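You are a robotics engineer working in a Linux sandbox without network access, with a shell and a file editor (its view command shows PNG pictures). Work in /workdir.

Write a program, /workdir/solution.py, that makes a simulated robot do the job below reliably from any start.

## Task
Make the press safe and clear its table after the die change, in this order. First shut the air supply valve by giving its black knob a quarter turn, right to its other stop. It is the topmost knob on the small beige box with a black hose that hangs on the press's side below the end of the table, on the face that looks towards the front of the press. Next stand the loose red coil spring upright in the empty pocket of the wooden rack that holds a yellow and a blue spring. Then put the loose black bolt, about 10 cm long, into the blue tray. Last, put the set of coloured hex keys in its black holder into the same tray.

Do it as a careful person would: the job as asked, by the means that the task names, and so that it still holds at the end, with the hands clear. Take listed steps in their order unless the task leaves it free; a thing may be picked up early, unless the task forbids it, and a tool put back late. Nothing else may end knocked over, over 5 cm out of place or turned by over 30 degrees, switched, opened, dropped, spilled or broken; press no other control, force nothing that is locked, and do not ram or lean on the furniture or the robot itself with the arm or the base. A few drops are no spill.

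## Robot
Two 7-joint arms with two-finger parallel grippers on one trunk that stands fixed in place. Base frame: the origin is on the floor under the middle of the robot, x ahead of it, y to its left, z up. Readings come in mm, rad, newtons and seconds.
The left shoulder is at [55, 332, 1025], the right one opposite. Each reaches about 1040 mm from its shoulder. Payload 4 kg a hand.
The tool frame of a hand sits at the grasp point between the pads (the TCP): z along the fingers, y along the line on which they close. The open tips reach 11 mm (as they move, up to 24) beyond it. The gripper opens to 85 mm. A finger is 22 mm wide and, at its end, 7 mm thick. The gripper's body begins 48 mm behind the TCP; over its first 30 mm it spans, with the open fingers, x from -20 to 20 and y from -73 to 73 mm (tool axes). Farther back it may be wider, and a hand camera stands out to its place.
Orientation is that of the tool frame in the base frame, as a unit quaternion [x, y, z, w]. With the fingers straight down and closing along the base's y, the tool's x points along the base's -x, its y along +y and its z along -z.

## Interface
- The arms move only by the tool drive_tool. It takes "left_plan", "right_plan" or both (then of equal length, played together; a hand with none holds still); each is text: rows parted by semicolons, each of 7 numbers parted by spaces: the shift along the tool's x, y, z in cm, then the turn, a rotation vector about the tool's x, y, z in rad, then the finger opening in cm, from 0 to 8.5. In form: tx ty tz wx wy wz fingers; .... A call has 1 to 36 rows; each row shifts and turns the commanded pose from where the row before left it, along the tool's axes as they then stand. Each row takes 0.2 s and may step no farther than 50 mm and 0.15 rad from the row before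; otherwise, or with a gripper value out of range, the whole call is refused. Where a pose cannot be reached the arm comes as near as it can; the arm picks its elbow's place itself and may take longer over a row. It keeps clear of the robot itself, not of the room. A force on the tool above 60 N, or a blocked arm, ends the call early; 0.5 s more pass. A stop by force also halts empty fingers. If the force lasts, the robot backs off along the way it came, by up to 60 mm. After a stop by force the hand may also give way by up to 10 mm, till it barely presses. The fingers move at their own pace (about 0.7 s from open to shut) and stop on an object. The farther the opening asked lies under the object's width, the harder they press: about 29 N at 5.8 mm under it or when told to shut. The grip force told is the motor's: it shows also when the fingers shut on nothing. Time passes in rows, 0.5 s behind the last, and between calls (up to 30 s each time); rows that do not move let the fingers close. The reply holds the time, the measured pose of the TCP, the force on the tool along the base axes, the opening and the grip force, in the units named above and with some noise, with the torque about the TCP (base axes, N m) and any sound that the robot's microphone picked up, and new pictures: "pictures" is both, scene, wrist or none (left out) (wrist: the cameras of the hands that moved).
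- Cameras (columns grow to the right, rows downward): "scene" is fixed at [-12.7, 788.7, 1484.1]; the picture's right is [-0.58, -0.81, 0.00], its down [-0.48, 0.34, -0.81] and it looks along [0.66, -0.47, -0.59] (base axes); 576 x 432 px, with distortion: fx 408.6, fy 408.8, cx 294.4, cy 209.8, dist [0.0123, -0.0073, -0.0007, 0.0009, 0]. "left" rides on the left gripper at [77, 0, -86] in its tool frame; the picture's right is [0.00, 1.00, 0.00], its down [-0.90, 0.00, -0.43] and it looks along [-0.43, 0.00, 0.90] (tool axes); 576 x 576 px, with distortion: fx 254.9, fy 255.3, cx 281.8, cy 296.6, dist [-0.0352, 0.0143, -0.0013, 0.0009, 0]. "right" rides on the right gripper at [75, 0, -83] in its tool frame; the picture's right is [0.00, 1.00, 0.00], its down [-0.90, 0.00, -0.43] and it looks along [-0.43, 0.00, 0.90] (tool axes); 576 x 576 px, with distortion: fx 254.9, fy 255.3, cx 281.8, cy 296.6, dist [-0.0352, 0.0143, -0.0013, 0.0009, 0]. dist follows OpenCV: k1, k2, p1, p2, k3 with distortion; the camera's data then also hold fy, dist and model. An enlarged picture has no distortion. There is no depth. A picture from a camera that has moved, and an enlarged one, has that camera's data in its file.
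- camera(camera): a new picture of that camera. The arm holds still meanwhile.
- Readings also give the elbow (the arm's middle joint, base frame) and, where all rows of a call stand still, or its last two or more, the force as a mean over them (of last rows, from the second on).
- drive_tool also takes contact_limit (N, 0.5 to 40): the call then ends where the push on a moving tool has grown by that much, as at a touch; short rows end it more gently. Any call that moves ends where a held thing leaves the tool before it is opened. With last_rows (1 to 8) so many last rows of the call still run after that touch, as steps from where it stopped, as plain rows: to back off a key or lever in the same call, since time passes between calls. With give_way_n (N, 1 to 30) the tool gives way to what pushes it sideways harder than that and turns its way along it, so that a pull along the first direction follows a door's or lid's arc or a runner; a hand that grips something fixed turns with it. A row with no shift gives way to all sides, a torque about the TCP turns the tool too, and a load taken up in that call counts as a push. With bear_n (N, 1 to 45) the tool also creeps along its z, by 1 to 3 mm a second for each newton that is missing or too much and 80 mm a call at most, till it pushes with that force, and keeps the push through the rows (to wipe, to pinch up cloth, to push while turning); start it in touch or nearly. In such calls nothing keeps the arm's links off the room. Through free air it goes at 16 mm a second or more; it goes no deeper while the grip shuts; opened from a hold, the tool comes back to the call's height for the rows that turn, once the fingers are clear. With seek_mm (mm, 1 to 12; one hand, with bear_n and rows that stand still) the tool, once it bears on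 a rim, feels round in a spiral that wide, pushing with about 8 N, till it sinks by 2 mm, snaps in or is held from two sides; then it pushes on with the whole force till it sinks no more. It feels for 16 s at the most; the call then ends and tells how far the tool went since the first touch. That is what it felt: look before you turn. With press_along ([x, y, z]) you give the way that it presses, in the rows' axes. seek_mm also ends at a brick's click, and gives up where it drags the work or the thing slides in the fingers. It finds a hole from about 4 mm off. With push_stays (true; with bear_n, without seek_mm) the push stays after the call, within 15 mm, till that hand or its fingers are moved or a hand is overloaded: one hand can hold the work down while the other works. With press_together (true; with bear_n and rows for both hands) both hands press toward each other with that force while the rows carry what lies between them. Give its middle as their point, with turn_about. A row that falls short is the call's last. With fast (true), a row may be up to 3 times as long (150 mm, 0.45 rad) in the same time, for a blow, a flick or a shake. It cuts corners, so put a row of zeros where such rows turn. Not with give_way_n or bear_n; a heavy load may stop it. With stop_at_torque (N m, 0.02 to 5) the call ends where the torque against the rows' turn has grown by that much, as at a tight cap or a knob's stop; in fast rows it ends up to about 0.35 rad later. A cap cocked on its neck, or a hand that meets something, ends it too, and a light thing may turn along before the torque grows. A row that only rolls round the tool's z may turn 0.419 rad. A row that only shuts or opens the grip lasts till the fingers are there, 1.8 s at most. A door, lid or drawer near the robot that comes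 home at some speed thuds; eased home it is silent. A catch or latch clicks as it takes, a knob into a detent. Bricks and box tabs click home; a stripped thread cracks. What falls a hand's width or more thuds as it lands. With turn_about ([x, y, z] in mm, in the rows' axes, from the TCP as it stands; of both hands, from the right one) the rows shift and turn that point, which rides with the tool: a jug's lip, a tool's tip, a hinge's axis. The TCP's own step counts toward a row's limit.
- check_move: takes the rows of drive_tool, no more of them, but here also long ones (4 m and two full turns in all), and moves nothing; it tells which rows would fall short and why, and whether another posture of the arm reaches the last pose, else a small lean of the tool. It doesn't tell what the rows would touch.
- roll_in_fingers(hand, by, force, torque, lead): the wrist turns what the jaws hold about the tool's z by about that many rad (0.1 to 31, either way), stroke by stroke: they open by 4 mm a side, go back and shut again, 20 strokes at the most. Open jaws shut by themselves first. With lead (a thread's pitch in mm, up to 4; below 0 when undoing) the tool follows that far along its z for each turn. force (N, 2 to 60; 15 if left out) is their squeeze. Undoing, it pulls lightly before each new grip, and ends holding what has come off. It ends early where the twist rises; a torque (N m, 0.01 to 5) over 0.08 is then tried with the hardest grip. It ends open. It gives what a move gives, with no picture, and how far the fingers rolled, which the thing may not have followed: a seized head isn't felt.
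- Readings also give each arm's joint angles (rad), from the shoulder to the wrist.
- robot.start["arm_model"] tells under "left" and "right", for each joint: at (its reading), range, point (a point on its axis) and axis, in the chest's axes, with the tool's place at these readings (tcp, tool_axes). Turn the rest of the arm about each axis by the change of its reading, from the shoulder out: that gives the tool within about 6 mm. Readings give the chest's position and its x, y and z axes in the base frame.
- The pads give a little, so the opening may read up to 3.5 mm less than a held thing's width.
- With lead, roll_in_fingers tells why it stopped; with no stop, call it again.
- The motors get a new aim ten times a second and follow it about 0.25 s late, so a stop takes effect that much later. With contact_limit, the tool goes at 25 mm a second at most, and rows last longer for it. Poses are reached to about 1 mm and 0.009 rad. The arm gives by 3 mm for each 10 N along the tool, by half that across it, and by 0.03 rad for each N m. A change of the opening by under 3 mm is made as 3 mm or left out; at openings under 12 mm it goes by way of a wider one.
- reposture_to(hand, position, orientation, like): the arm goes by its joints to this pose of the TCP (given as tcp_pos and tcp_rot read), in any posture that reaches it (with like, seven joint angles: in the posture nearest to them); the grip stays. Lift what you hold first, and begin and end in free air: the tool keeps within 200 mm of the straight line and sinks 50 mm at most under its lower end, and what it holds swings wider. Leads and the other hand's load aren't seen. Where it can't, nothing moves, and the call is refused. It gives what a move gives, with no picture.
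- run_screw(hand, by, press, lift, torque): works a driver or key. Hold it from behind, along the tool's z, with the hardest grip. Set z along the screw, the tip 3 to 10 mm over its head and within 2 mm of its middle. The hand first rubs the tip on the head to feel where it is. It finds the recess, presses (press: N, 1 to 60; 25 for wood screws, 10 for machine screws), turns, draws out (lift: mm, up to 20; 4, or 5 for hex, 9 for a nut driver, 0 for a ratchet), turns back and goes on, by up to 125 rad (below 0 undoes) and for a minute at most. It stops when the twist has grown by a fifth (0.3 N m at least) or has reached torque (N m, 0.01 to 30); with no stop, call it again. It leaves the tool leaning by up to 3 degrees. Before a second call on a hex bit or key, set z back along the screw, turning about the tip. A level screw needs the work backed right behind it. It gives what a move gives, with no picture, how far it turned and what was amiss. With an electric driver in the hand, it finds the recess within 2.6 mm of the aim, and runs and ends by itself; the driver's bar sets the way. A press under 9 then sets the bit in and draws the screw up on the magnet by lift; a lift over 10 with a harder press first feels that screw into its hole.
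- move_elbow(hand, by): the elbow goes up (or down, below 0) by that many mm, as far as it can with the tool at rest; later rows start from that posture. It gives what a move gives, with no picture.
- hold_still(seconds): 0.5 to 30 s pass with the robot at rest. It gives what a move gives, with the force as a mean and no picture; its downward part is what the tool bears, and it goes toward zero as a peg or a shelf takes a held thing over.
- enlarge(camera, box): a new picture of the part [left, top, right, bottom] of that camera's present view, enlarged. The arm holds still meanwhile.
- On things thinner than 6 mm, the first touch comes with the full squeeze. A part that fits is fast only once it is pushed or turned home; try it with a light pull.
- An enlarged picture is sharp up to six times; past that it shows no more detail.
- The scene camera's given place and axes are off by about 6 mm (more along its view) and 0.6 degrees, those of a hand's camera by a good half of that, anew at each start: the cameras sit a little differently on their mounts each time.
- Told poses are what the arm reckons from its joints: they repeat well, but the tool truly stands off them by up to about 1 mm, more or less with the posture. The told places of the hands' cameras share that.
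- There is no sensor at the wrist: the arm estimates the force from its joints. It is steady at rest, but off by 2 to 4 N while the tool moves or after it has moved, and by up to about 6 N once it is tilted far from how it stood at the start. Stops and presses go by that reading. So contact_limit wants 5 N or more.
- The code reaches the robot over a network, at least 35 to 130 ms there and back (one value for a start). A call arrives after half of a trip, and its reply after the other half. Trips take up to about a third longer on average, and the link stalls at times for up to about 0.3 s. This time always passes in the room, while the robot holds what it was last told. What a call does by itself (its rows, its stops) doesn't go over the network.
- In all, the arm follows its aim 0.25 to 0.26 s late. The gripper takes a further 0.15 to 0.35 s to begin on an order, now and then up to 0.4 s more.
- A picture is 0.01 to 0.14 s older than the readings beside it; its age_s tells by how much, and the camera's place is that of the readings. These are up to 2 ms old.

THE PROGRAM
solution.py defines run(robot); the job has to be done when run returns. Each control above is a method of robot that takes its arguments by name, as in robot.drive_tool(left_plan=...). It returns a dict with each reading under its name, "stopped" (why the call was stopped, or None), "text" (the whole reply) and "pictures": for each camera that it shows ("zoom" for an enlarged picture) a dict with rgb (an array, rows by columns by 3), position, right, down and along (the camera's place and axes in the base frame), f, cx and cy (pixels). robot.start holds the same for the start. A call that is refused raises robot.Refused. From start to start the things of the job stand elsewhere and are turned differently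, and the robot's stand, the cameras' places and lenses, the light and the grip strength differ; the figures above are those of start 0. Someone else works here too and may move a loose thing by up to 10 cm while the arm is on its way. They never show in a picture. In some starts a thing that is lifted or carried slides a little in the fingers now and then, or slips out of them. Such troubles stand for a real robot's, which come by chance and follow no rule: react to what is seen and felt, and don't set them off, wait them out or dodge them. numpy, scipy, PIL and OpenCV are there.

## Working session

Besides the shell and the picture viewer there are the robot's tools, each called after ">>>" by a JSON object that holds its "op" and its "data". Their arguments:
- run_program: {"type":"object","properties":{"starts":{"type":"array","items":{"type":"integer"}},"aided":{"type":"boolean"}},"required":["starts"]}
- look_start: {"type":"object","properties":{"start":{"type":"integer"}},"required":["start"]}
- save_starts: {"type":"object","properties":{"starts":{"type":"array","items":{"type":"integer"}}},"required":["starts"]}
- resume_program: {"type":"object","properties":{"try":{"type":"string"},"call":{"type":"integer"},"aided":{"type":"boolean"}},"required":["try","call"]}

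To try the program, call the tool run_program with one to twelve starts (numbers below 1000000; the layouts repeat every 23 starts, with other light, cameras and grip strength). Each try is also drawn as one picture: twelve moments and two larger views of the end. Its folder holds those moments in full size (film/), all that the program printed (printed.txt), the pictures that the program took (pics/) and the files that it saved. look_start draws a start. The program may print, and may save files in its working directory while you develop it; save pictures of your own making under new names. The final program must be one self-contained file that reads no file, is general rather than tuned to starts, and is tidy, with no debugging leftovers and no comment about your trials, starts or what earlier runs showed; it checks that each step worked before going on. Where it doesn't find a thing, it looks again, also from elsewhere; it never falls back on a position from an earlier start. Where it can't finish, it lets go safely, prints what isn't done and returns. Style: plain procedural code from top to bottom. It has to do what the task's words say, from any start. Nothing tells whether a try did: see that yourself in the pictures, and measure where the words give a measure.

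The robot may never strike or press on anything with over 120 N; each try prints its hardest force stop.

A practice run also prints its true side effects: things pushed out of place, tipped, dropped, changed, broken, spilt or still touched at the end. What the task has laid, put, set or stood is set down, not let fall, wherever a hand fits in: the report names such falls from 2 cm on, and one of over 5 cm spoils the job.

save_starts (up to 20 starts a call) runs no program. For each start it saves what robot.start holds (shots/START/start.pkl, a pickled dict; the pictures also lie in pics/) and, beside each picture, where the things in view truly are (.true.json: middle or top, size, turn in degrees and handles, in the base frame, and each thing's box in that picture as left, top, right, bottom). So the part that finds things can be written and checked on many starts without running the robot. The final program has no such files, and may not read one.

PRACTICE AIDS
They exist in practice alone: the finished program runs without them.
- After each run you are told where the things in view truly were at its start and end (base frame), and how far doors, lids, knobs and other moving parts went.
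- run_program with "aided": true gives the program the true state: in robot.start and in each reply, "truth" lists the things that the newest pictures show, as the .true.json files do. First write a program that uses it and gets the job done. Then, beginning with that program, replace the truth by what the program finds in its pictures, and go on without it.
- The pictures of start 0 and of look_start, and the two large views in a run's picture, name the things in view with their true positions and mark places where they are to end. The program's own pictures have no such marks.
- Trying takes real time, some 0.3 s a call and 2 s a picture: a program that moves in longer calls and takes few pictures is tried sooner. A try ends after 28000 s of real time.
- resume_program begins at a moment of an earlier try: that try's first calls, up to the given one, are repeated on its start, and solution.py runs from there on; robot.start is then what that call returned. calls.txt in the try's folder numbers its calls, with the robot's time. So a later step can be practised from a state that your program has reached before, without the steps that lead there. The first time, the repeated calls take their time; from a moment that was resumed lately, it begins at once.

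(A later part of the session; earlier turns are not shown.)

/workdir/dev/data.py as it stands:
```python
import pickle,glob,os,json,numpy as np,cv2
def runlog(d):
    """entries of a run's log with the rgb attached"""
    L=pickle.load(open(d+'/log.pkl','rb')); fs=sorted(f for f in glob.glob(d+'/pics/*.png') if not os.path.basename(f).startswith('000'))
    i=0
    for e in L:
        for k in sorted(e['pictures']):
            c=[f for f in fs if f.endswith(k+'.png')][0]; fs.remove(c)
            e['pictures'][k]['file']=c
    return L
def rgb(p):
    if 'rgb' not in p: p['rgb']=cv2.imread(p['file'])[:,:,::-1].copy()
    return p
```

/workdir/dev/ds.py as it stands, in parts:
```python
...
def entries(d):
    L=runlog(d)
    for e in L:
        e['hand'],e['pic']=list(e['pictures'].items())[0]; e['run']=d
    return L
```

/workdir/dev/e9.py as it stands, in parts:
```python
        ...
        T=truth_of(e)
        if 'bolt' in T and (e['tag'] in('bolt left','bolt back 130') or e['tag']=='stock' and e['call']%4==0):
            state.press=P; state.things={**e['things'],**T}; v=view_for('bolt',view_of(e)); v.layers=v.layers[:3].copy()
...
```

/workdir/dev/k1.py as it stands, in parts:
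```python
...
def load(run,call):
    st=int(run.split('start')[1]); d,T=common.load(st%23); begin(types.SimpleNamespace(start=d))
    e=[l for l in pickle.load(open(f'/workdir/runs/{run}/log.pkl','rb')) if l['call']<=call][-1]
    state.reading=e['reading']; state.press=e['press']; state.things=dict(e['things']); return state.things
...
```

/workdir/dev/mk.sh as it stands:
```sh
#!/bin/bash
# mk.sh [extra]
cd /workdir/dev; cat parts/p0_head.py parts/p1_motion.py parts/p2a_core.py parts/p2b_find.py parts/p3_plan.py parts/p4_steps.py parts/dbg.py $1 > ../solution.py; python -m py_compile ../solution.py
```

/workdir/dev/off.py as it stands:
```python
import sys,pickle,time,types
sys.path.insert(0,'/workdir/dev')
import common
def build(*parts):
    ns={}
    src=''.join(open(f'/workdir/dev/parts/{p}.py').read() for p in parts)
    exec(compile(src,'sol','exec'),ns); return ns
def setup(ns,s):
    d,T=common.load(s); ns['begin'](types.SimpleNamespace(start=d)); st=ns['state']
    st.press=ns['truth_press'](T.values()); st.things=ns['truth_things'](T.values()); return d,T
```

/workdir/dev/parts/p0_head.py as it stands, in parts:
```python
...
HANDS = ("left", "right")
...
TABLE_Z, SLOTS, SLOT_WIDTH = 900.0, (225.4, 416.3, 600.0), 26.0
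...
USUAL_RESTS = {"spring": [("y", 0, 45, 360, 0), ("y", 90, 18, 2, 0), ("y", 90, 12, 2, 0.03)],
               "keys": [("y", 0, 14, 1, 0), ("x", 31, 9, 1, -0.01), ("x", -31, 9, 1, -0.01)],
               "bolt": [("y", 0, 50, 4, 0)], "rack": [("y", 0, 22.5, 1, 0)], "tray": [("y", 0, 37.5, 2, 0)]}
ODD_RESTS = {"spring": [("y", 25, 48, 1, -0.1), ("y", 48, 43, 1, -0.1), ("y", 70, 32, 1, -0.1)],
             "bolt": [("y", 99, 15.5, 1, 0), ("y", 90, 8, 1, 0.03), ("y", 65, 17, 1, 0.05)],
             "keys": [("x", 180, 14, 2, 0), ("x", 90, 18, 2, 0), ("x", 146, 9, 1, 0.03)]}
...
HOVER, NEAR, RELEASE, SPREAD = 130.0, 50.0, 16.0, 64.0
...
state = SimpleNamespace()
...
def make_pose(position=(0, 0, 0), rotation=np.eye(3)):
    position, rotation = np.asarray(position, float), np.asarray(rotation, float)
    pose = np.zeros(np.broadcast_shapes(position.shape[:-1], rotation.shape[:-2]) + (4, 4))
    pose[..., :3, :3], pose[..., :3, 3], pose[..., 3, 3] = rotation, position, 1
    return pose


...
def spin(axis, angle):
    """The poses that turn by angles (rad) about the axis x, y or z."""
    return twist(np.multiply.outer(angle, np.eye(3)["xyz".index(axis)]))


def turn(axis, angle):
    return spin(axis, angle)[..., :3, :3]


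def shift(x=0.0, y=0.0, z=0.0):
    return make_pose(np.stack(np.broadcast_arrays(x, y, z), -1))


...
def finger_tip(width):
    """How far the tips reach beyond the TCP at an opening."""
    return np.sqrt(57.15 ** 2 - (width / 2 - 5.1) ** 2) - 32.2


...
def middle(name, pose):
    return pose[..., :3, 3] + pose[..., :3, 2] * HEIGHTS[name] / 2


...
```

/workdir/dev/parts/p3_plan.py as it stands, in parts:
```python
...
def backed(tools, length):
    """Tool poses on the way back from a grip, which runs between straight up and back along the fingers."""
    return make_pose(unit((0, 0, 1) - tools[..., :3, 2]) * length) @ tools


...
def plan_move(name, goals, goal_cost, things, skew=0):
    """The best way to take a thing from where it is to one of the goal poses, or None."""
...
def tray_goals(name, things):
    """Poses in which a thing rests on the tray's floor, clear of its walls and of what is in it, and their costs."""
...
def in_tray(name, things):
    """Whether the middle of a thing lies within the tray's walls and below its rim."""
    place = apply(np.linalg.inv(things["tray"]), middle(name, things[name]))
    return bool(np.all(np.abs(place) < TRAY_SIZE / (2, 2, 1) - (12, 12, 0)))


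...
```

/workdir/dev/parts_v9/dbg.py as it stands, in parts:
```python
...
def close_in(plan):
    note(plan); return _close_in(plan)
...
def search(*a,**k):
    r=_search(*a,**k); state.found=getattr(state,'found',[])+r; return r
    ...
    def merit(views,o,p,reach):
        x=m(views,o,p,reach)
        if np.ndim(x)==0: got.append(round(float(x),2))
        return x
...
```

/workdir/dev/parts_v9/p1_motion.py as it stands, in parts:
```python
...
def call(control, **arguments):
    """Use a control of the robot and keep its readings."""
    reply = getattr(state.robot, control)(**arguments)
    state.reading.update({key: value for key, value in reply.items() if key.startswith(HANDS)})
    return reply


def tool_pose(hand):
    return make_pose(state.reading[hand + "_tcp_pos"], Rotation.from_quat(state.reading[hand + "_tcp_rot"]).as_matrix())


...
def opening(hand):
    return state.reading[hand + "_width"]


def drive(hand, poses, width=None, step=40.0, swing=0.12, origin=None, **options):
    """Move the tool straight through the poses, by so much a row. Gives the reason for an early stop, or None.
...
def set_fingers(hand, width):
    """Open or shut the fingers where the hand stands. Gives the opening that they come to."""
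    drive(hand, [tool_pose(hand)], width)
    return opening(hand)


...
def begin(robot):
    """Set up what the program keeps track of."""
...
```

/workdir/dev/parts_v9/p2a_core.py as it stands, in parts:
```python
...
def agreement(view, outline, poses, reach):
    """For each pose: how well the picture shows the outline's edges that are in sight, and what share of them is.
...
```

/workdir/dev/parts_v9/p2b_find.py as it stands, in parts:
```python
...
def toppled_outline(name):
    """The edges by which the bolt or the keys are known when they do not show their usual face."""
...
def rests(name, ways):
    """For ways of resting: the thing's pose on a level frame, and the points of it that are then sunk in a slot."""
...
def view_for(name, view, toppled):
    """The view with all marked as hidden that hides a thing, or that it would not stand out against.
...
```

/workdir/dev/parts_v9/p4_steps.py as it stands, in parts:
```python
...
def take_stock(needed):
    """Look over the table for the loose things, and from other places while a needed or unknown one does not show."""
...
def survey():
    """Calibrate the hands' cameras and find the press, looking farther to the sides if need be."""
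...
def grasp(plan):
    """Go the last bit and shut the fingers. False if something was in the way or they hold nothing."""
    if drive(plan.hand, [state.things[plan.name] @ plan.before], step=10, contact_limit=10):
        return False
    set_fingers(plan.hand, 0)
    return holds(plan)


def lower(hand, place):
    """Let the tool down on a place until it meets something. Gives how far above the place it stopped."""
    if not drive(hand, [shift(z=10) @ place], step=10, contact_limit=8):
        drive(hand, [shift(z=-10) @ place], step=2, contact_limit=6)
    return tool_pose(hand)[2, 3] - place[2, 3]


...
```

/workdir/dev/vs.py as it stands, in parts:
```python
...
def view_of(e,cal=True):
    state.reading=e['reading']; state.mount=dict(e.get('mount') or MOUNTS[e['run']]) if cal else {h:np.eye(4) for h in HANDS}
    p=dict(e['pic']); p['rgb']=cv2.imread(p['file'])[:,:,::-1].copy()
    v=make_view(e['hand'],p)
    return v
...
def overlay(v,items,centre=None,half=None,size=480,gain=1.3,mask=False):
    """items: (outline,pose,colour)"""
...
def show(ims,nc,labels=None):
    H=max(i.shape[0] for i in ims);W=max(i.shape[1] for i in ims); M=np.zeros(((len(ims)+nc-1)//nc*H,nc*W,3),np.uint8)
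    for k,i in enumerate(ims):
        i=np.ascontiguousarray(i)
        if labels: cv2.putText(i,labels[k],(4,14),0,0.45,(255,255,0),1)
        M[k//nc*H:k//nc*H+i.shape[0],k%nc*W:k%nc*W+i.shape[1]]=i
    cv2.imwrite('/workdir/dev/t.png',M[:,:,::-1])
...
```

```bash
cd /workdir/dev; cat > exp6.py <<'EOF'

def bolt_truth(hand):
    r=call('camera',camera=hand); t=[t for t in r['truth'] if t['name']=='short slot bolt']
    return (np.array(t[0]['centre'])-tool_pose(hand)[:3,3]).round().tolist(),t[0].get('tilt'),opening(hand),r[hand+'_ft_torque'],r[hand+'_wrist_force']
def run(robot):
    begin(robot); survey()
    t=[t for t in call('camera',camera='right')['truth']+call('camera',camera='scene')['truth'] if t['name']=='short slot bolt'][0]
    print(t)
    state.fallen['bolt']=np.array(t['centre'],float)
    take_stock(('bolt','tray'))
    for s in (10,0,-12):
        things=state.things
        plan=plan_move('bolt',*tray_goals('bolt',things),things,10)
        print('\nplanned',plan.hand,plan.cost,plan.after[:3,3],plan.after[:3,2],plan.height)
        d=shift(z=50+s-(plan.after@shift(z=finger_tip(16)-12))[2,3])
        plan.before,plan.after=d@plan.before,d@plan.after
        if not close_in(plan): print('moved'); take_stock(('bolt',)); continue
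        print('s',s,'grasp',grasp(plan),bolt_truth(plan.hand))
        h=plan.hand; pick=tool_pose(h)
        drive(h,[shift(z=70)@pick],step=20); print(' lifted',bolt_truth(h))
        call('hold_still',hand=h,seconds=3) if 0 else call('hold_still',seconds=3); print(' held',bolt_truth(h))
        drive(h,[shift(-60,-40,70)@pick,shift(z=70)@pick],step=30); print(' moved',bolt_truth(h))
        print(' lower',lower(h,pick),bolt_truth(h))
        drive(h,[pick],step=3,contact_limit=20); print(' push',tool_pose(h)[2,3]-pick[2,3],bolt_truth(h))
        set_fingers(h,opening(h)+RELEASE); drive(h,[backed(tool_pose(h),90)],step=25); set_fingers(h,85)
        take_stock(('bolt',))
EOF
./mk.sh exp6.py
```

```text
(no output)
```

>>> {"op": "resume_program", "data": {"try": "069_start2028", "call": 178, "aided": true}}

```text
start 2028: the program ran to its end; ended at 484 s after 48 calls; force stops 0; side effects: nut tray was pushed out of place; picture: runs/073_start2028/film.png
truly, at the start (base frame, mm): air supply valve middle [626.0, -37.0, 533.0], turned to 45.0 degrees (shut -45.0, open 45.0); die spring middle [721.0, -188.0, 945.0], turned 91.0 degrees; free spring pocket top [765.0, -360.0, 911.0], turned 90.0 degrees; short slot bolt middle [717.0, -56.0, 950.0], turned 50.0 degrees; parts tray middle [914.0, 38.0, 937.0], turned 109.0 degrees; hex key set middle [848.0, -220.0, 914.0], turned 142.0 degrees
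truly, at the end (base frame, mm): air supply valve middle [626.0, -37.0, 533.0], turned to -45.0 degrees (shut -45.0, open 45.0); die spring middle [763.0, -359.0, 957.0], turned 77.0 degrees; free spring pocket top [765.0, -360.0, 911.0], turned 90.0 degrees; short slot bolt middle [741.0, -167.0, 916.0], turned -139.0 degrees; parts tray middle [750.0, 42.0, 937.0], turned 108.0 degrees; hex key set middle [848.0, -220.0, 914.0], turned 142.0 degrees; die spring middle [823.0, -360.0, 957.0], turned 90.0 degrees; spring rack middle [823.0, -360.0, 922.0], turned 180.0 degrees; die spring middle [881.0, -360.0, 957.0], turned 90.0 degrees
truly, parts that move: air supply valve turns from -45 (shut) to 45 (open) degrees: 45 at the start, -45 to 45 on the way, -45 at the end
{'name': 'short slot bolt', 'centre': [741.0, -167.0, 916.0], 'size': [42.0, 42.0, 100.0], 'yaw': -139.0, 'tilt': 99, 'foot_top_z': [887.0, 944.0]}

planned right 4.877326324001091 [-4.93  4.14 91.15] [ 0.38 -0.32 -0.87] 1085.1512672279046
move-bolt/r/c5/t30 moved

planned right 4.7919095155351785 [-6.4   3.69 90.55] [ 0.5  -0.29 -0.82] 1084.5477083076703
move-bolt/r/c5/t35 moved

planned right 4.763659563015422 [-5.58  3.22 91.15] [ 0.43 -0.25 -0.87] 1085.1512672279046
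move-bolt/r/c5/t30 moved
```

```bash
cd /workdir/dev; cat ../runs/073_start2028/debug.txt | cut -c1-220
```

```text
  [1] 374.0 drive l [ 440.1  328.7 1272.4] w85.2 g0.1 F[-2.1, -0.8, 0.1]  
  [4] 378.6 drive r [ 439.5 -328.4 1272.2] w85.2 g0.1 F[-0.2, 0.9, 1.2]  
  [5] picture survey
  [6] 381.7 drive l [ 434.2  307.5 1274.5] w85.2 g0.1 F[-2.2, -1.4, -0.2]  
  [7] picture survey
  [8] 383.6 drive l [ 446.3  374.  1282.2] w85.2 g0.1 F[-2.1, -1.5, -0.3]  
  [9] picture survey
  [10] picture survey
  [11] 387.7 drive r [ 435.  -346.3 1274.3] w85.2 g0.1 F[0.0, 1.2, 0.1]  
  [12] picture survey
  [13] 389.4 drive r [ 445.9 -283.4 1280.3] w85.2 g0.0 F[-1.8, 1.5, -0.1]  
  [14] picture survey
     locate rack [0.52] ([822.0, -362.0, 922.0], -2, 'up 1.0') err -0.7 -1.9 0.0 yaw -1.7  7.7s
     press (array([625.64, -47.76]), np.float64(0.32)) [0.6, 0.25, 0.5, 0.63] [(array([-0.8 ,  1.04, -7.49]), array([ 0.33,  0.1 , -0.01])), (array([-0.12, -2.95,  3.56]), array([-0.06, -0.19,  0.21]))]
  [15] picture 
  [16] picture 
  [20] picture stock
     locate rack [0.54] ([824.0, -358.0, 922.0], 0, 'up 1.0') err 1.0 1.9 0.0 yaw 0.3  2.2s
     locate tray [0.56] ([754.0, 40.0, 938.0], 108, 'up 1.0') err -3.5 -3.1 0.0 yaw -0.4  0.9s
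     locate spring [0.54, 0.26, 0.15] ([765.0, -357.0, 956.0], -6, 'up 1.0') err 2.3 -1.4 -0.5 yaw -0.0  2.3s
     locate keys [0.62, 0.25, 0.19] ([850.0, -219.0, 914.0], 141, 'up 1.0') err -0.7 -2.1 0.0 yaw -0.8  11.0s
     locate bolt [0.44] ([724.0, -179.0, 950.0], 51, 'up 1.0') err -17.4 -12.2 34.0 yaw 0.0 BAD tilt 99  1.5s
PLAN move-bolt/r/c5/t30 from [ 723.64 -179.22  900.  ] to [689.56  44.32 904.  ]
  [21] 429.9 drive r [ 687.  -176.8 1179.2] w44.4 g0.2 F[-0.6, -0.3, 0.5]  
  [23] 432.7 drive r [ 684.2 -187.2 1096.9] w44.4 g0.1 F[0.3, 0.5, 1.7]  
  [24] picture bolt back 130 bolt [ 741. -167.  937.] -139
     locate bolt [0.35, 0.35] None   2.3s
  [25] 435.8 drive r [ 684.  -187.2 1096.7] w44.4 g0.1 F[-0.3, 0.4, 1.1]  
  [26] 437.6 drive r [ 684.4 -187.6 1096.4] w85.2 g0.1 F[-0.2, 1.6, 0.4]  
  [28] picture stock
     locate rack [0.53] ([823.0, -358.0, 922.0], 0, 'up 1.0') err 0.1 2.0 0.0 yaw 0.3 moved 1 0.6s
     locate tray [0.56] ([754.0, 40.0, 938.0], 108, 'up 1.0') err -3.5 -2.7 0.0 yaw -0.4 moved 0 0.5s
     locate spring [0.54] ([764.0, -357.0, 956.0], -6, 'up 1.0') err 2.0 -1.0 -0.5 yaw -0.0 moved 1 0.3s
     locate keys [0.62] ([849.0, -219.0, 914.0], 142, 'up 1.0') err -0.5 -1.7 0.0 yaw -0.5 moved 1 0.2s
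     locate bolt [0.42, 0.42] ([725.0, -179.0, 950.0], 53, 'up 1.0') err -16.4 -11.9 34.0 yaw 0.0 BAD tilt 99 moved 1 2.0s
PLAN move-bolt/r/c5/t35 from [ 723.64 -179.22  900.  ] to [704.09  -1.43 904.  ]
  [29] 447.9 drive r [ 687.3 -176.9 1179.6] w44.0 g0.0 F[0.4, 1.1, 0.7]  
  [31] 451.2 drive r [ 681.1 -196.3 1084. ] w44.0 g0.0 F[-0.9, 1.4, 2.6]  
  [32] picture bolt back 130 bolt [ 741. -167.  937.] -139
     locate bolt [0.37, 0.37] ([719.0, -181.0, 950.0], 53, 'up 1.0') err -22.1 -14.3 34.0 yaw 0.0 BAD tilt 99 moved 6 2.4s
  [33] 455.1 drive r [ 697.7 -190.4 1008.8] w44.0 g0.0 F[-1.1, 0.4, 0.5]  
  [34] picture bolt back 50 bolt [ 741. -167.  937.] -139
     locate bolt [0.32, 0.32] None   1.7s
  [35] 458.2 drive r [ 680.8 -195.6 1083.6] w44.0 g0.0 F[-0.9, 1.4, 0.2]  
  [36] 459.6 drive r [ 680.4 -195.3 1084.5] w85.2 g0.1 F[-0.1, 0.6, 0.4]  
  [38] picture stock
     locate rack [0.53] ([823.0, -358.0, 922.0], 1, 'up 1.0') err 0.1 1.6 0.0 yaw 0.6 moved 1 0.5s
     locate tray [0.56] ([754.0, 39.0, 938.0], 107, 'up 1.0') err -3.9 -2.9 0.0 yaw -0.5 moved 1 0.5s
     locate spring [0.53] ([764.0, -357.0, 956.0], -6, 'up 1.0') err 2.2 -1.0 -0.5 yaw -0.0 moved 1 0.4s
     locate keys [0.62] ([850.0, -219.0, 914.0], 141, 'up 1.0') err -0.5 -1.9 0.0 yaw -1.3 moved 1 0.3s
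     locate bolt [0.42, 0.42] ([724.0, -179.0, 950.0], 52, 'up 1.0') err -16.9 -11.6 34.0 yaw 0.0 BAD tilt 99 moved 6 2.3s
PLAN move-bolt/r/c5/t30 from [ 718.91 -181.28  900.  ] to [704.09  -1.43 904.  ]
  [39] 470.6 drive r [ 687.  -176.8 1179.5] w44.0 g0.0 F[-0.3, 0.1, 1.2]  
  [41] 473.4 drive r [ 681.7 -196.4 1074.8] w44.0 g0.1 F[-0.5, 1.1, -0.3]  
  [42] picture bolt back 130 bolt [ 741. -167.  937.] -139
     locate bolt [0.4, 0.4] ([721.0, -181.0, 950.0], 49, 'up 1.0') err -20.2 -13.9 34.0 yaw 0.0 BAD tilt 99 moved 3 2.3s
  [43] 477.1 drive r [ 702.7 -187.   997.3] w44.0 g0.0 F[0.1, 0.1, 1.4]  
  [44] picture bolt back 50 bolt [ 741. -167.  937.] -139
     locate bolt [0.24, 0.32] None   1.9s
  [45] 480.6 drive r [ 681.2 -197.6 1075.2] w44.0 g0.0 F[-0.8, -0.4, 0.8]  
  [46] 482.2 drive r [ 681.3 -197.6 1074.9] w85.2 g0.0 F[-0.9, -0.4, 0.8]  
  [48] picture stock
     locate rack [0.54] ([823.0, -358.0, 922.0], 0, 'up 1.0') err 0.2 1.9 0.0 yaw 0.3 moved 1 0.6s
     locate tray [0.56] ([754.0, 40.0, 938.0], 107, 'up 1.0') err -3.5 -2.8 0.0 yaw -0.6 moved 1 0.5s
     locate spring [0.54] ([765.0, -357.0, 956.0], -6, 'up 1.0') err 2.3 -1.2 -0.5 yaw 0.0 moved 0 0.4s
     locate keys [0.62] ([849.0, -219.0, 914.0], 141, 'up 1.0') err -0.3 -1.9 0.0 yaw -0.8 moved 0 0.3s
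     locate bolt [0.4, 0.4] ([725.0, -178.0, 950.0], 57, 'up 1.0') err -16.4 -11.3 34.0 yaw 0.0 BAD tilt 99 moved 7 1.9s
```

```bash
cd /workdir/dev; cat vs.py; cat tumble.py | head -60; python - <<'EOF'
import pickle,glob,collections
for f in sorted(glob.glob('/workdir/runs/*/log.pkl')):
    try: L=pickle.load(open(f,'rb'))
    except Exception as e: continue
    c=collections.Counter()
    for e in L:
        for t in e.get('truth') or []:
            if t['name'] in('short slot bolt','hex key set') and t.get('tilt',0)>40: c[t['name'][:5]]+=1
    if c: print(f.split('/')[-2],dict(c),'things' in L[0])
EOF
```

```text
from ds import *
import common,subprocess
PARTS=['p0_head','p1_motion','p2a_core']+(['p2b_find'] if os.path.exists('/workdir/dev/parts/p2b_find.py') else [])+['p3_plan','p4_steps','dbg']
ns=build(*PARTS); globals().update(ns); state.random=np.random.default_rng(0)
MF='/workdir/dev/mounts4.pkl'
MOUNTS=pickle.load(open(MF,'rb')) if os.path.exists(MF) else {}
def view_of(e,cal=True):
    state.reading=e['reading']; state.mount=dict(e.get('mount') or MOUNTS[e['run']]) if cal else {h:np.eye(4) for h in HANDS}
    p=dict(e['pic']); p['rgb']=cv2.imread(p['file'])[:,:,::-1].copy()
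    v=make_view(e['hand'],p)
    return v
def pix(v,P): return project(v,apply(np.linalg.inv(v.camera),P))[0]
def rect(v,frame,xr,yr,res):
    x,y=np.meshgrid(np.arange(*xr,res),np.arange(yr[1],yr[0],-res)); uv=pix(v,apply(frame,np.stack([x,y,0*x],-1))).astype(np.float32)
    return cv2.remap(v.rgb,uv,None,cv2.INTER_CUBIC)
def overlay(v,items,centre=None,half=None,size=480,gain=1.3,mask=False):
    """items: (outline,pose,colour)"""
    im=np.clip(v.rgb*gain,0,255).astype(np.uint8)
    if mask: im[v.clear<1]//=2; im[(v.clear<1)]+=np.uint8([0,0,60])
    c=np.array([288,288.]) if centre is None else pix(v,centre); half=half or 288; k=size/(2*half)
    M=np.array([[k,0,size/2-k*c[0]],[0,k,size/2-k*c[1]]]); im=cv2.warpAffine(im,M,(size,size),flags=cv2.INTER_CUBIC)
    for o,pose,col in items:
        o=placed(pose,o); eye=v.camera[:3,3]; side=1*(((eye-o[:,:3])*o[:,6:9]).sum(1)>0)-(((eye-o[:,:3])*o[:,9:12]).sum(1)>0)
        for r in o[side!=0]:
            a,b=(pix(v,np.array([r[:3]-.3*r[3:6],r[:3]+.3*r[3:6]]))@M[:,:2].T+M[:,2]).clip(-9000,9000)
            cv2.line(im,tuple((a*16).astype(int)),tuple((b*16).astype(int)),col,1,cv2.LINE_AA,4)
    return im
def show(ims,nc,labels=None):
    H=max(i.shape[0] for i in ims);W=max(i.shape[1] for i in ims); M=np.zeros(((len(ims)+nc-1)//nc*H,nc*W,3),np.uint8)
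    for k,i in enumerate(ims):
        i=np.ascontiguousarray(i)
        if labels: cv2.putText(i,labels[k],(4,14),0,0.45,(255,255,0),1)
        M[k//nc*H:k//nc*H+i.shape[0],k%nc*W:k%nc*W+i.shape[1]]=i
    cv2.imwrite('/workdir/dev/t.png',M[:,:,::-1])
def truth_of(e): state.ncall=0; return truth_things(e['truth'])
def restore(run,call=None):
    """planning state as of a logged picture"""
    s=int(run.split('start')[1].split('_')[0])%23
    d,T=common.load(s); begin(types.SimpleNamespace(start=d))
    E=entries('/workdir/runs/'+run); e=[e for e in E if call is None or e['call']<=call][-1]
    state.reading=dict(e['reading']); state.things=dict(e['things']); state.press=e['press']; state.mount=dict(e['mount']); state.busy=e['hand']
    return e
def brief(p):
    if not p: return None
    tool=state.things[p.name]@p.before
    return f"{'drag' if p.after is None else 'move'}-{p.name}/{p.hand[0]}/c{p.cost:.1f}/t{np.degrees(np.arccos(-tool[2,2])):.0f} to {p.goal[:3,3].round()}"

_carry=carry
DONE=set()
def carry(plan):
    name,h,things=plan.name,plan.hand,state.things
    if name in DONE: return _carry(plan)
    DONE.add(name); rng=state.rng
    mode={'spring':rng.choice(['slot','flat'],p=[.3,.7]),'bolt':'slot','keys':rng.choice(['slot','flat'],p=[.3,.7])}[name]
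    x,y,yaw=grid(SLOTS[0]+np.array([-17,-12,12,17]) if mode=='slot' else np.array([130,160,290,320]),np.arange(-220,40,20),np.radians(np.arange(0,360,15)) if name!='keys' or mode=='flat' else np.radians([80,90,100,260,270,280]))
    goals=state.press@make_pose(np.column_stack([x,y,0*x+TABLE_Z]),turn('z',yaw))
    gaps=balls_gap(goals,thing_balls(name),room_solids((name,'table')),70.)
    tilt=rng.uniform(.05,.2,len(x)) if mode=='slot' else rng.uniform(.6,.85,len(x))
    a=rng.uniform(0,2*np.pi,len(x))
    ax=goals[:,:3,0]*np.sign(a-np.pi)[:,None] if name=='keys' else np.column_stack([np.cos(a),np.sin(a),0*a])
    c=make_pose(middle(name,goals))
    tools=shift(z=80 if mode=='slot' or name=='keys' else 30)@c@twist(ax*tilt[:,None])@np.linalg.inv(c)@goals@plan.after
    cost=tool_cost(h,tools,(85,),room_solids((name,)))+rng.random(len(x))+np.where(gaps>35,20/np.maximum(gaps,1),np.inf)+np.linalg.norm((tools-tool_pose(h))[:,:3,:3],axis=(1,2))
    k=np.argmin(cost)
    if not np.isfinite(cost[k]): print('nodrop',end=' '); return _carry(plan)
    top=max(plan.height,tool_pose(h)[2,3]+60,tools[k][2,3])
    drive(h,[at_height(tool_pose(h),top)],step=20)
    if not holds(plan): return
    drive(h,[at_height(tools[k],top),tools[k]])
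    set_fingers(h,85); things[name]=goals[k]
    state.tag=f'{name} dropped'; call('hold_still',seconds=1.5); look(h)
    t=[t for t in state.truth if NAMES.get(t['name'])==name]
    print(f'<{name} {mode}',t and t[0].get('tilt',0),end='> ')
def shut_valve():
    survey()
    state.rng=np.random.default_rng(int(state.robot.start['pictures']['scene']['rgb'].sum())%100000)
021_start28 {'hex k': 11} True
022_start49 {'hex k': 12, 'short': 9} True
022_start50 {'short': 9} True
022_start58 {'short': 9} True
022_start59 {'short': 9} True
022_start61 {'hex k': 13, 'short': 10} True
023_start69 {'short': 73} True
023_start72 {'short': 18} True
023_start76 {'short': 57} True
023_start79 {'short': 48} True
023_start81 {'short': 17} True
025_start28 {'hex k': 25} True
034_start1018 {'hex k': 18} True
034_start1019 {'hex k': 6} True
037_start1020 {'short': 1} True
048_start105 {'short': 2} True
073_start2028 {'short': 17} True
```

```bash
cd /workdir/dev; cat ds.py | head -50; cat > y1.py <<'EOF'
from vs import *
import sys,glob
part=int(sys.argv[1]); rng=np.random.default_rng(1); jobs=[]
for f in sorted(glob.glob('/workdir/runs/*/log.pkl')):
    run=f.split('/')[-2]
    if int(run[:3])<22: continue
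    try: E=entries('/workdir/runs/'+run)
    except Exception as ex: continue
    for e in E:
        if e.get('press') is None or not e.get('things') or e['hand'] not in HANDS: continue
        t=[t for t in e['truth'] or [] if t['name']=='short slot bolt']
        tag=e['tag']
        if not t or not (tag in('stock','again') or tag.startswith('bolt back') or tag=='bolt left'): continue
        jobs.append((run,e,t[0]))
lying=[j for j in jobs if j[2].get('tilt',0)>40]; up=[j for j in jobs if j[2].get('tilt',0)<5 and int(j[0][:3])>=50]
print(len(lying),len(up))
pick=[lying[i] for i in rng.permutation(len(lying))[:130]]+[up[i] for i in rng.permutation(len(up))[:130]]
for run,e,t in pick[part::2]:
    v=view_of(e); state.press=e['press']; state.things={k:p for k,p in e['things'].items()}; c=np.array(t['centre'],float)
    state.fallen={'bolt':c+np.r_[rng.normal(size=2)*25,0]}
    out=[]
    for ways,top in((USUAL_RESTS['bolt'],False),(ODD_RESTS['bolt'],True)):
        f=search('bolt',view_for('bolt',v,top),ways,top)
        s,p=max(f,key=lambda x:x[0]) if f else (0,[np.eye(4)])
        out+=[float(s),np.linalg.norm(middle('bolt',p[0])-c)]
    print(run,e['call'],e['tag'].replace(' ','_'),t.get('tilt',0),int('tray' in state.things and in_tray('bolt',{**state.things,'bolt':shift(*c)@shift(z=-50)})),*['%.2f'%x for x in out],flush=True)
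EOF
(OMP_NUM_THREADS=1 python y1.py 0 > o1.txt 2>&1 &  OMP_NUM_THREADS=1 python y1.py 1 > o2.txt 2>&1; wait); head -3 o1.txt; wc -l o1.txt o2.txt
```

```text
from off import *
from data import *
import glob,re
def runs(pat='01[4-7]'):
    seen={}
    for d in sorted(glob.glob(f'/workdir/runs/{pat}_start*')):
        if os.path.exists(d+'/log.pkl'): seen[d]=1
    return list(seen)
def entries(d):
    L=runlog(d)
    for e in L:
        e['hand'],e['pic']=list(e['pictures'].items())[0]; e['run']=d
    return L
Still running in the background as job /tmp/bash_jobs.1000/3d85ef7ed40e (pid 14649).
```

```bash
cd /workdir/dev; sleep 120; wc -l o1.txt o2.txt; head -3 o1.txt; cat > y2.py <<'EOF'
import numpy as np,sys
R=[l.split() for f in sys.argv[1:] for l in open(f) if len(l.split())==9]
for nm,sel in(('lying',lambda r:float(r[3])>40),('up',lambda r:float(r[3])<40)):
    print(nm)
    rows=sorted([r for r in R if sel(r)],key=lambda r:-float(r[5]) if nm=='lying' else float(r[5]))
    for r in rows[:45]: print('  ',*r)
EOF
python y2.py o1.txt o2.txt
```

```text
  131 o1.txt
  131 o2.txt
  262 total
207 289
023_start69 292 stock 132 0 0.30 361.74 0.31 161.24
023_start69 106 stock 132 0 0.31 240.79 0.21 58.73
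lying
   073_start2028 48 stock 99 0 0.45 308.98 0.41 46.62
   023_start76 291 stock 99 0 0.41 238.07 0.52 0.68
   023_start79 168 bolt_left 99 0 0.41 122.07 0.66 0.57
   023_start76 185 stock 99 0 0.40 237.72 0.55 1.70
   023_start76 208 stock 99 0 0.40 225.30 0.54 0.83
   023_start79 120 stock 77 0 0.40 231.51 0.21 28.70
   023_start76 249 stock 99 0 0.39 238.21 0.53 0.91
   023_start76 93 stock 99 0 0.39 260.94 0.58 8.44
   023_start76 354 stock 99 0 0.39 250.11 0.51 0.87
   023_start76 332 stock 99 0 0.39 237.90 0.54 1.59
   023_start76 270 stock 99 0 0.39 251.12 0.52 1.78
   023_start76 123 stock 99 0 0.39 250.96 0.52 1.70
   023_start81 75 bolt_left 74 0 0.38 199.79 0.50 6.10
   073_start2028 42 bolt_back_130 99 0 0.38 166.26 0.48 95.95
   023_start79 272 bolt_back_50 99 0 0.38 114.08 0.65 0.72
   023_start79 137 bolt_back_130 77 0 0.37 209.78 0.31 13.54
   023_start79 266 stock 99 0 0.37 103.75 0.57 1.50
   023_start69 97 stock 132 0 0.37 232.48 0.20 50.06
   023_start69 183 stock 132 0 0.36 232.15 0.24 141.05
   023_start79 104 stock 77 0 0.36 219.50 0.20 29.17
   023_start69 231 bolt_back_130 132 0 0.36 282.63 0.23 30.62
   023_start79 151 bolt_back_130 77 0 0.36 207.53 0.34 11.75
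   023_start79 249 bolt_back_130 105 0 0.36 392.56 0.56 4.83
   023_start69 235 stock 132 0 0.36 232.51 0.19 58.66
   023_start79 172 stock 99 0 0.36 99.33 0.55 1.42
   023_start79 291 bolt_back_130 99 0 0.36 154.35 0.56 0.72
   023_start69 287 stock 132 0 0.36 231.96 0.18 60.37
   023_start69 274 stock 132 0 0.36 232.47 0.20 61.67
   023_start69 179 bolt_back_130 132 0 0.36 288.52 0.21 58.72
   023_start79 241 bolt_left 105 0 0.36 45.13 0.56 5.21
   023_start79 100 bolt_left 77 0 0.35 592.99 0.25 13.18
   023_start72 101 bolt_left 99 0 0.35 48.12 0.35 39.54
   023_start69 300 stock 132 0 0.35 232.17 0.20 49.18
   023_start69 192 bolt_back_130 132 0 0.35 282.68 0.22 58.51
   023_start69 209 stock 132 0 0.35 232.10 0.20 50.62
   023_start69 157 stock 132 0 0.35 231.90 0.20 60.06
   023_start79 251 bolt_back_50 105 0 0.35 30.92 0.51 5.65
   023_start72 130 stock 99 0 0.35 110.85 0.63 1.44
   023_start72 124 stock 99 0 0.34 53.53 0.53 1.02
   023_start69 218 bolt_back_130 132 0 0.34 282.00 0.23 30.46
   023_start76 171 bolt_back_50 99 0 0.34 49.91 0.57 1.67
   023_start76 91 bolt_left 99 0 0.34 258.93 0.53 7.28
   023_start69 257 bolt_back_130 132 0 0.34 283.25 0.22 58.66
   023_start69 122 stock 132 0 0.34 231.41 0.20 61.80
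   023_start81 77 stock 74 0 0.34 288.89 0.49 6.58
up
   068_start2023 67 stock 0 0 0.27 332.90 0.18 78.57
   059_start491 252 stock 0 1 0.32 229.36 0.29 43.94
   059_start491 92 stock 0 1 0.32 510.17 0.27 45.98
   065_start1051 21 stock 0 1 0.33 295.06 0.49 75.03
   068_start2020 21 again 0 0 0.34 185.57 0.39 158.73
   060_start1046 87 bolt_left 0 1 0.35 13.14 0.33 111.75
   060_start1044 96 stock 0 1 0.35 258.82 0.21 95.84
   068_start2021 107 stock 0 1 0.37 2.12 0.29 103.17
   060_start1049 126 stock 0 1 0.39 6.83 0.23 47.22
   068_start2012 87 bolt_left 0 1 0.39 1.49 0.29 49.63
   060_start1049 93 stock 0 1 0.40 6.38 0.27 49.07
   060_start1043 25 again 0 0 0.40 3.01 0.26 38.20
   068_start2015 112 stock 0 1 0.40 7.03 0.24 44.22
   068_start2022 48 again 0 0 0.40 204.25 0.33 41.79
   059_start491 271 stock 0 1 0.40 242.77 0.47 42.10
   059_start491 111 stock 0 1 0.40 240.88 0.40 36.86
   068_start2014 94 stock 0 1 0.40 8.50 0.40 40.16
   068_start2014 114 stock 0 1 0.41 3.95 0.39 41.27
   059_start491 2 stock 0 1 0.41 10.81 0.29 36.91
   060_start1043 98 stock 0 1 0.41 7.35 0.26 36.79
   060_start1039 87 bolt_left 0 1 0.43 0.45 0.33 123.05
   068_start2018 86 bolt_left 0 1 0.43 0.48 0.33 128.01
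   060_start1036 81 bolt_back_50 0 0 0.44 0.65 0.25 45.76
   059_start491 44 stock 0 1 0.45 577.77 0.34 48.12
   060_start1037 77 bolt_back_50 0 0 0.45 0.65 0.25 46.54
   060_start1037 75 bolt_back_130 0 0 0.46 1.55 0.30 49.05
   060_start1038 141 stock 0 1 0.46 3.43 0.25 107.08
   065_start1051 2 stock 0 1 0.46 14.54 0.37 84.38
   067_start2012 58 stock 0 1 0.47 11.90 0.42 54.02
   064_start1041 43 stock 0 1 0.48 8.15 0.28 71.26
   068_start2021 23 again 0 0 0.48 3.07 0.27 56.90
   070_start2026 79 bolt_back_130 0 0 0.48 1.72 0.29 49.14
   064_start1041 91 stock 0 1 0.48 6.32 0.32 60.99
   070_start2026 164 stock 0 1 0.48 1.63 0.26 35.21
   068_start2012 107 stock 0 1 0.48 6.30 0.44 54.96
   068_start2020 85 bolt_left 0 1 0.49 1.94 0.39 46.01
   064_start1041 67 stock 0 1 0.49 5.63 0.33 89.68
   068_start2021 105 bolt_left 0 1 0.49 2.05 0.34 43.63
   068_start2019 87 stock 0 1 0.49 6.69 0.30 50.00
   060_start1049 150 stock 0 1 0.50 8.74 0.29 51.23
   068_start2021 246 stock 0 1 0.50 7.22 0.38 40.77
   068_start2020 87 stock 0 1 0.51 1.06 0.38 59.62
   060_start1038 94 stock 0 1 0.51 18.72 0.54 44.03
   060_start1051 78 bolt_back_130 0 0 0.51 0.33 0.33 44.18
   068_start2013 85 stock 0 1 0.52 8.92 0.31 62.88
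```

```bash
cd /workdir/dev; grep 073_ o1.txt o2.txt; cat > y3.py <<'EOF'
from vs import *
import sys
run=sys.argv[1]; calls=[int(c) for c in sys.argv[2].split(',')]
ims=[];labs=[]
for e in entries('/workdir/runs/'+run):
    if e['call'] in calls:
        v=view_of(e); state.press=e['press']; state.things=dict(e['things'])
        t=[t for t in e['truth'] if t['name']=='short slot bolt'][0]; c=np.array(t['centre'],float); state.fallen={'bolt':c}
        m=view_for('bolt',v,True); f=search('bolt',m,ODD_RESTS['bolt'],True)
        T=make_pose((*c[:2],TABLE_Z),turn('z',np.radians(t['yaw'])))
        cands=T@spin('z',np.arange(4)*np.pi/2)@list(rests('bolt',ODD_RESTS['bolt']))[0].pose
        sc=merit([m],toppled_outline('bolt'),cands,1.5); T=cands[np.argmax(sc)]
        s,p=max(f,key=lambda x:x[0])
        print(e['call'],e['tag'],[(round(float(s),2),middle('bolt',p[0]).round()) for s,p in f],'true',sc.max().round(2),agreement(m,toppled_outline('bolt'),T,1.5))
        ims.append(overlay(m,[(toppled_outline('bolt'),T,(0,255,0)),(toppled_outline('bolt'),p[0],(255,0,0))],c,130,mask=True)); labs.append(f"{e['call']} {e['tag']}")
        ims.append(overlay(v,[],c,130)); labs.append('')
show(ims,4,labs)
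EOF
python y3.py 073_start2028 20,24,34,42
```

```text
o1.txt:073_start2028 34 bolt_back_50 99 0 0.28 108.05 0.46 71.14
o1.txt:073_start2028 42 bolt_back_130 99 0 0.38 166.26 0.48 95.95
o1.txt:073_start2028 44 bolt_back_50 99 0 0.32 131.93 0.41 111.37
o2.txt:073_start2028 48 stock 99 0 0.45 308.98 0.41 46.62
20 stock [(0.56, array([788., -75., 916.])), (0.46, array([813., -99., 908.])), (0.45, array([ 812., -102.,  917.]))] true 0.1 [0.1 1. ]
24 bolt back 130 [(0.47, array([ 760., -174.,  916.])), (0.38, array([812., -67., 908.])), (0.35, array([817., -69., 917.]))] true 0.1 [0.1  0.99]
34 bolt back 50 [(0.46, array([ 676., -195.,  916.])), (0.34, array([799., -65., 908.])), (0.33, array([ 808., -262.,  917.]))] true 0.16 [0.15 1.  ]
42 bolt back 130 [(0.48, array([768., -75., 916.])), (0.4, array([805., -55., 908.])), (0.3, array([ 815., -264.,  917.]))] true 0.15 [0.15 1.  ]
```

View /workdir/dev/t.png

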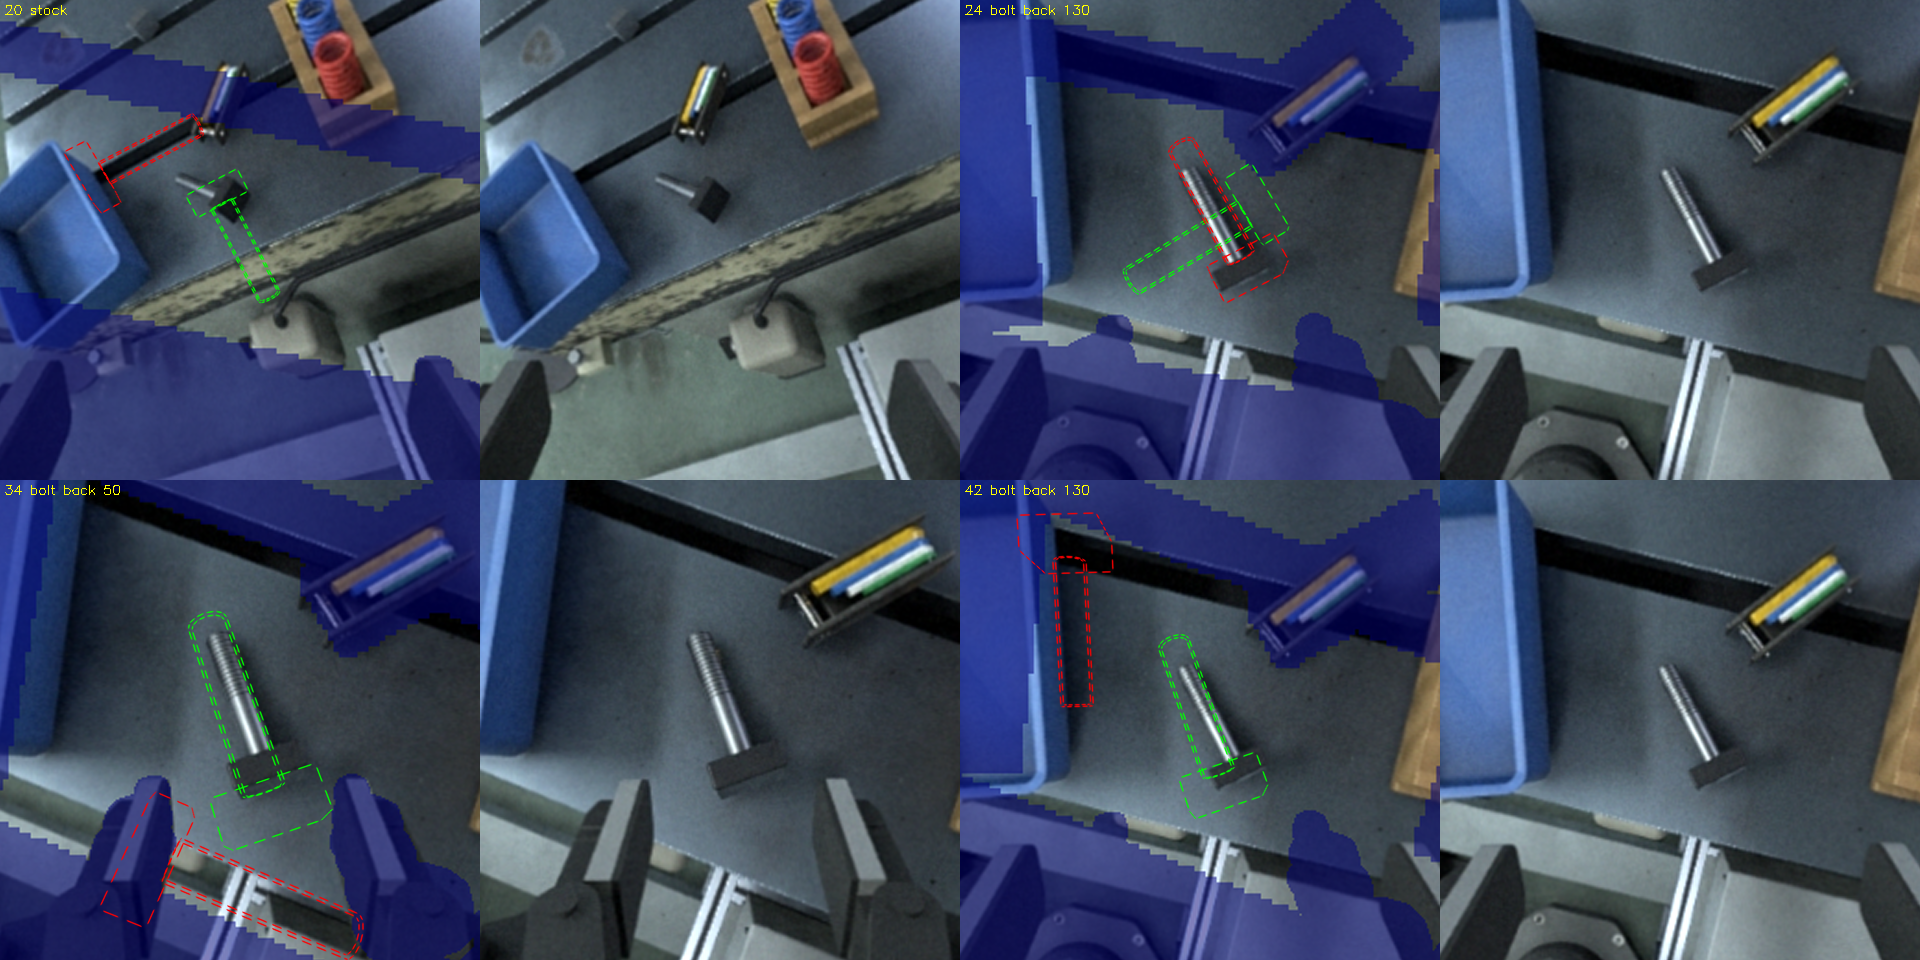

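```bash
cd /workdir/dev; grep -n "def runlog" -A16 data.py off.py; ls ../runs/073_start2028/pics | head -50; python - <<'EOF'
import pickle
for e in pickle.load(open('/workdir/runs/073_start2028/log.pkl','rb')): print(e['call'],e['tag'],list(e['pictures']))
EOF
```

```text
data.py:2:def runlog(d):
data.py-3-    """entries of a run's log with the rgb attached"""
data.py-4-    L=pickle.load(open(d+'/log.pkl','rb')); fs=sorted(f for f in glob.glob(d+'/pics/*.png') if not os.path.basename(f).startswith('000'))
data.py-5-    i=0
data.py-6-    for e in L:
data.py-7-        for k in sorted(e['pictures']):
data.py-8-            c=[f for f in fs if f.endswith(k+'.png')][0]; fs.remove(c)
data.py-9-            e['pictures'][k]['file']=c
data.py-10-    return L
data.py-11-def rgb(p):
data.py-12-    if 'rgb' not in p: p['rgb']=cv2.imread(p['file'])[:,:,::-1].copy()
data.py-13-    return p
211_right.json
211_right.png
216_left.json
216_left.png
218_left.json
218_left.png
220_left.json
220_left.png
221_right.json
221_right.png
223_right.json
223_right.png
225_right.json
225_right.png
226_right.json
226_right.png
228_scene.json
228_scene.png
232_right.json
232_right.png
237_right.json
237_right.png
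241_right.json
241_right.png
245_right.json
245_right.png
248_right.json
248_right.png
252_right.json
252_right.png
256_right.json
256_right.png
258_right.json
258_right.png
263_right.json
263_right.png
5 survey ['left']
7 survey ['left']
9 survey ['left']
10 survey ['right']
12 survey ['right']
14 survey ['right']
15  ['right']
16  ['scene']
20 stock ['right']
24 bolt back 130 ['right']
28 stock ['right']
32 bolt back 130 ['right']
34 bolt back 50 ['right']
38 stock ['right']
42 bolt back 130 ['right']
44 bolt back 50 ['right']
48 stock ['right']
```

```bash
cd /workdir/dev; python - <<'EOF'
s=open('data.py').read()
s=s.replace("""    for e in L:
        for k in sorted(e['pictures']):
            c=[f for f in fs if f.endswith(k+'.png')][0]""","""    for e in L[::-1]:
        for k in sorted(e['pictures']):
            c=[f for f in fs if f.endswith(k+'.png')][-1]""")
open('data.py','w').write(s)
EOF
python y3.py 073_start2028 20,24,34,42
```

```text
20 stock [(0.64, array([ 744., -166.,  916.])), (0.26, array([ 827., -211.,  908.])), (0.27, array([ 827., -204.,  917.]))] true 0.56 [0.56 1.  ]
24 bolt back 130 [(0.58, array([ 743., -166.,  916.])), (0.21, array([ 812., -127.,  908.])), (0.24, array([ 803., -134.,  917.]))] true 0.51 [0.51 1.  ]
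34 bolt back 50 [(0.6, array([ 744., -165.,  916.])), (0.23, array([ 802., -129.,  908.])), (0.22, array([ 807., -153.,  917.]))] true 0.51 [0.51 1.  ]
42 bolt back 130 [(0.58, array([ 742., -168.,  916.])), (0.21, array([ 814., -158.,  908.])), (0.21, array([ 803., -155.,  917.]))] true 0.5 [0.5 1. ]
```

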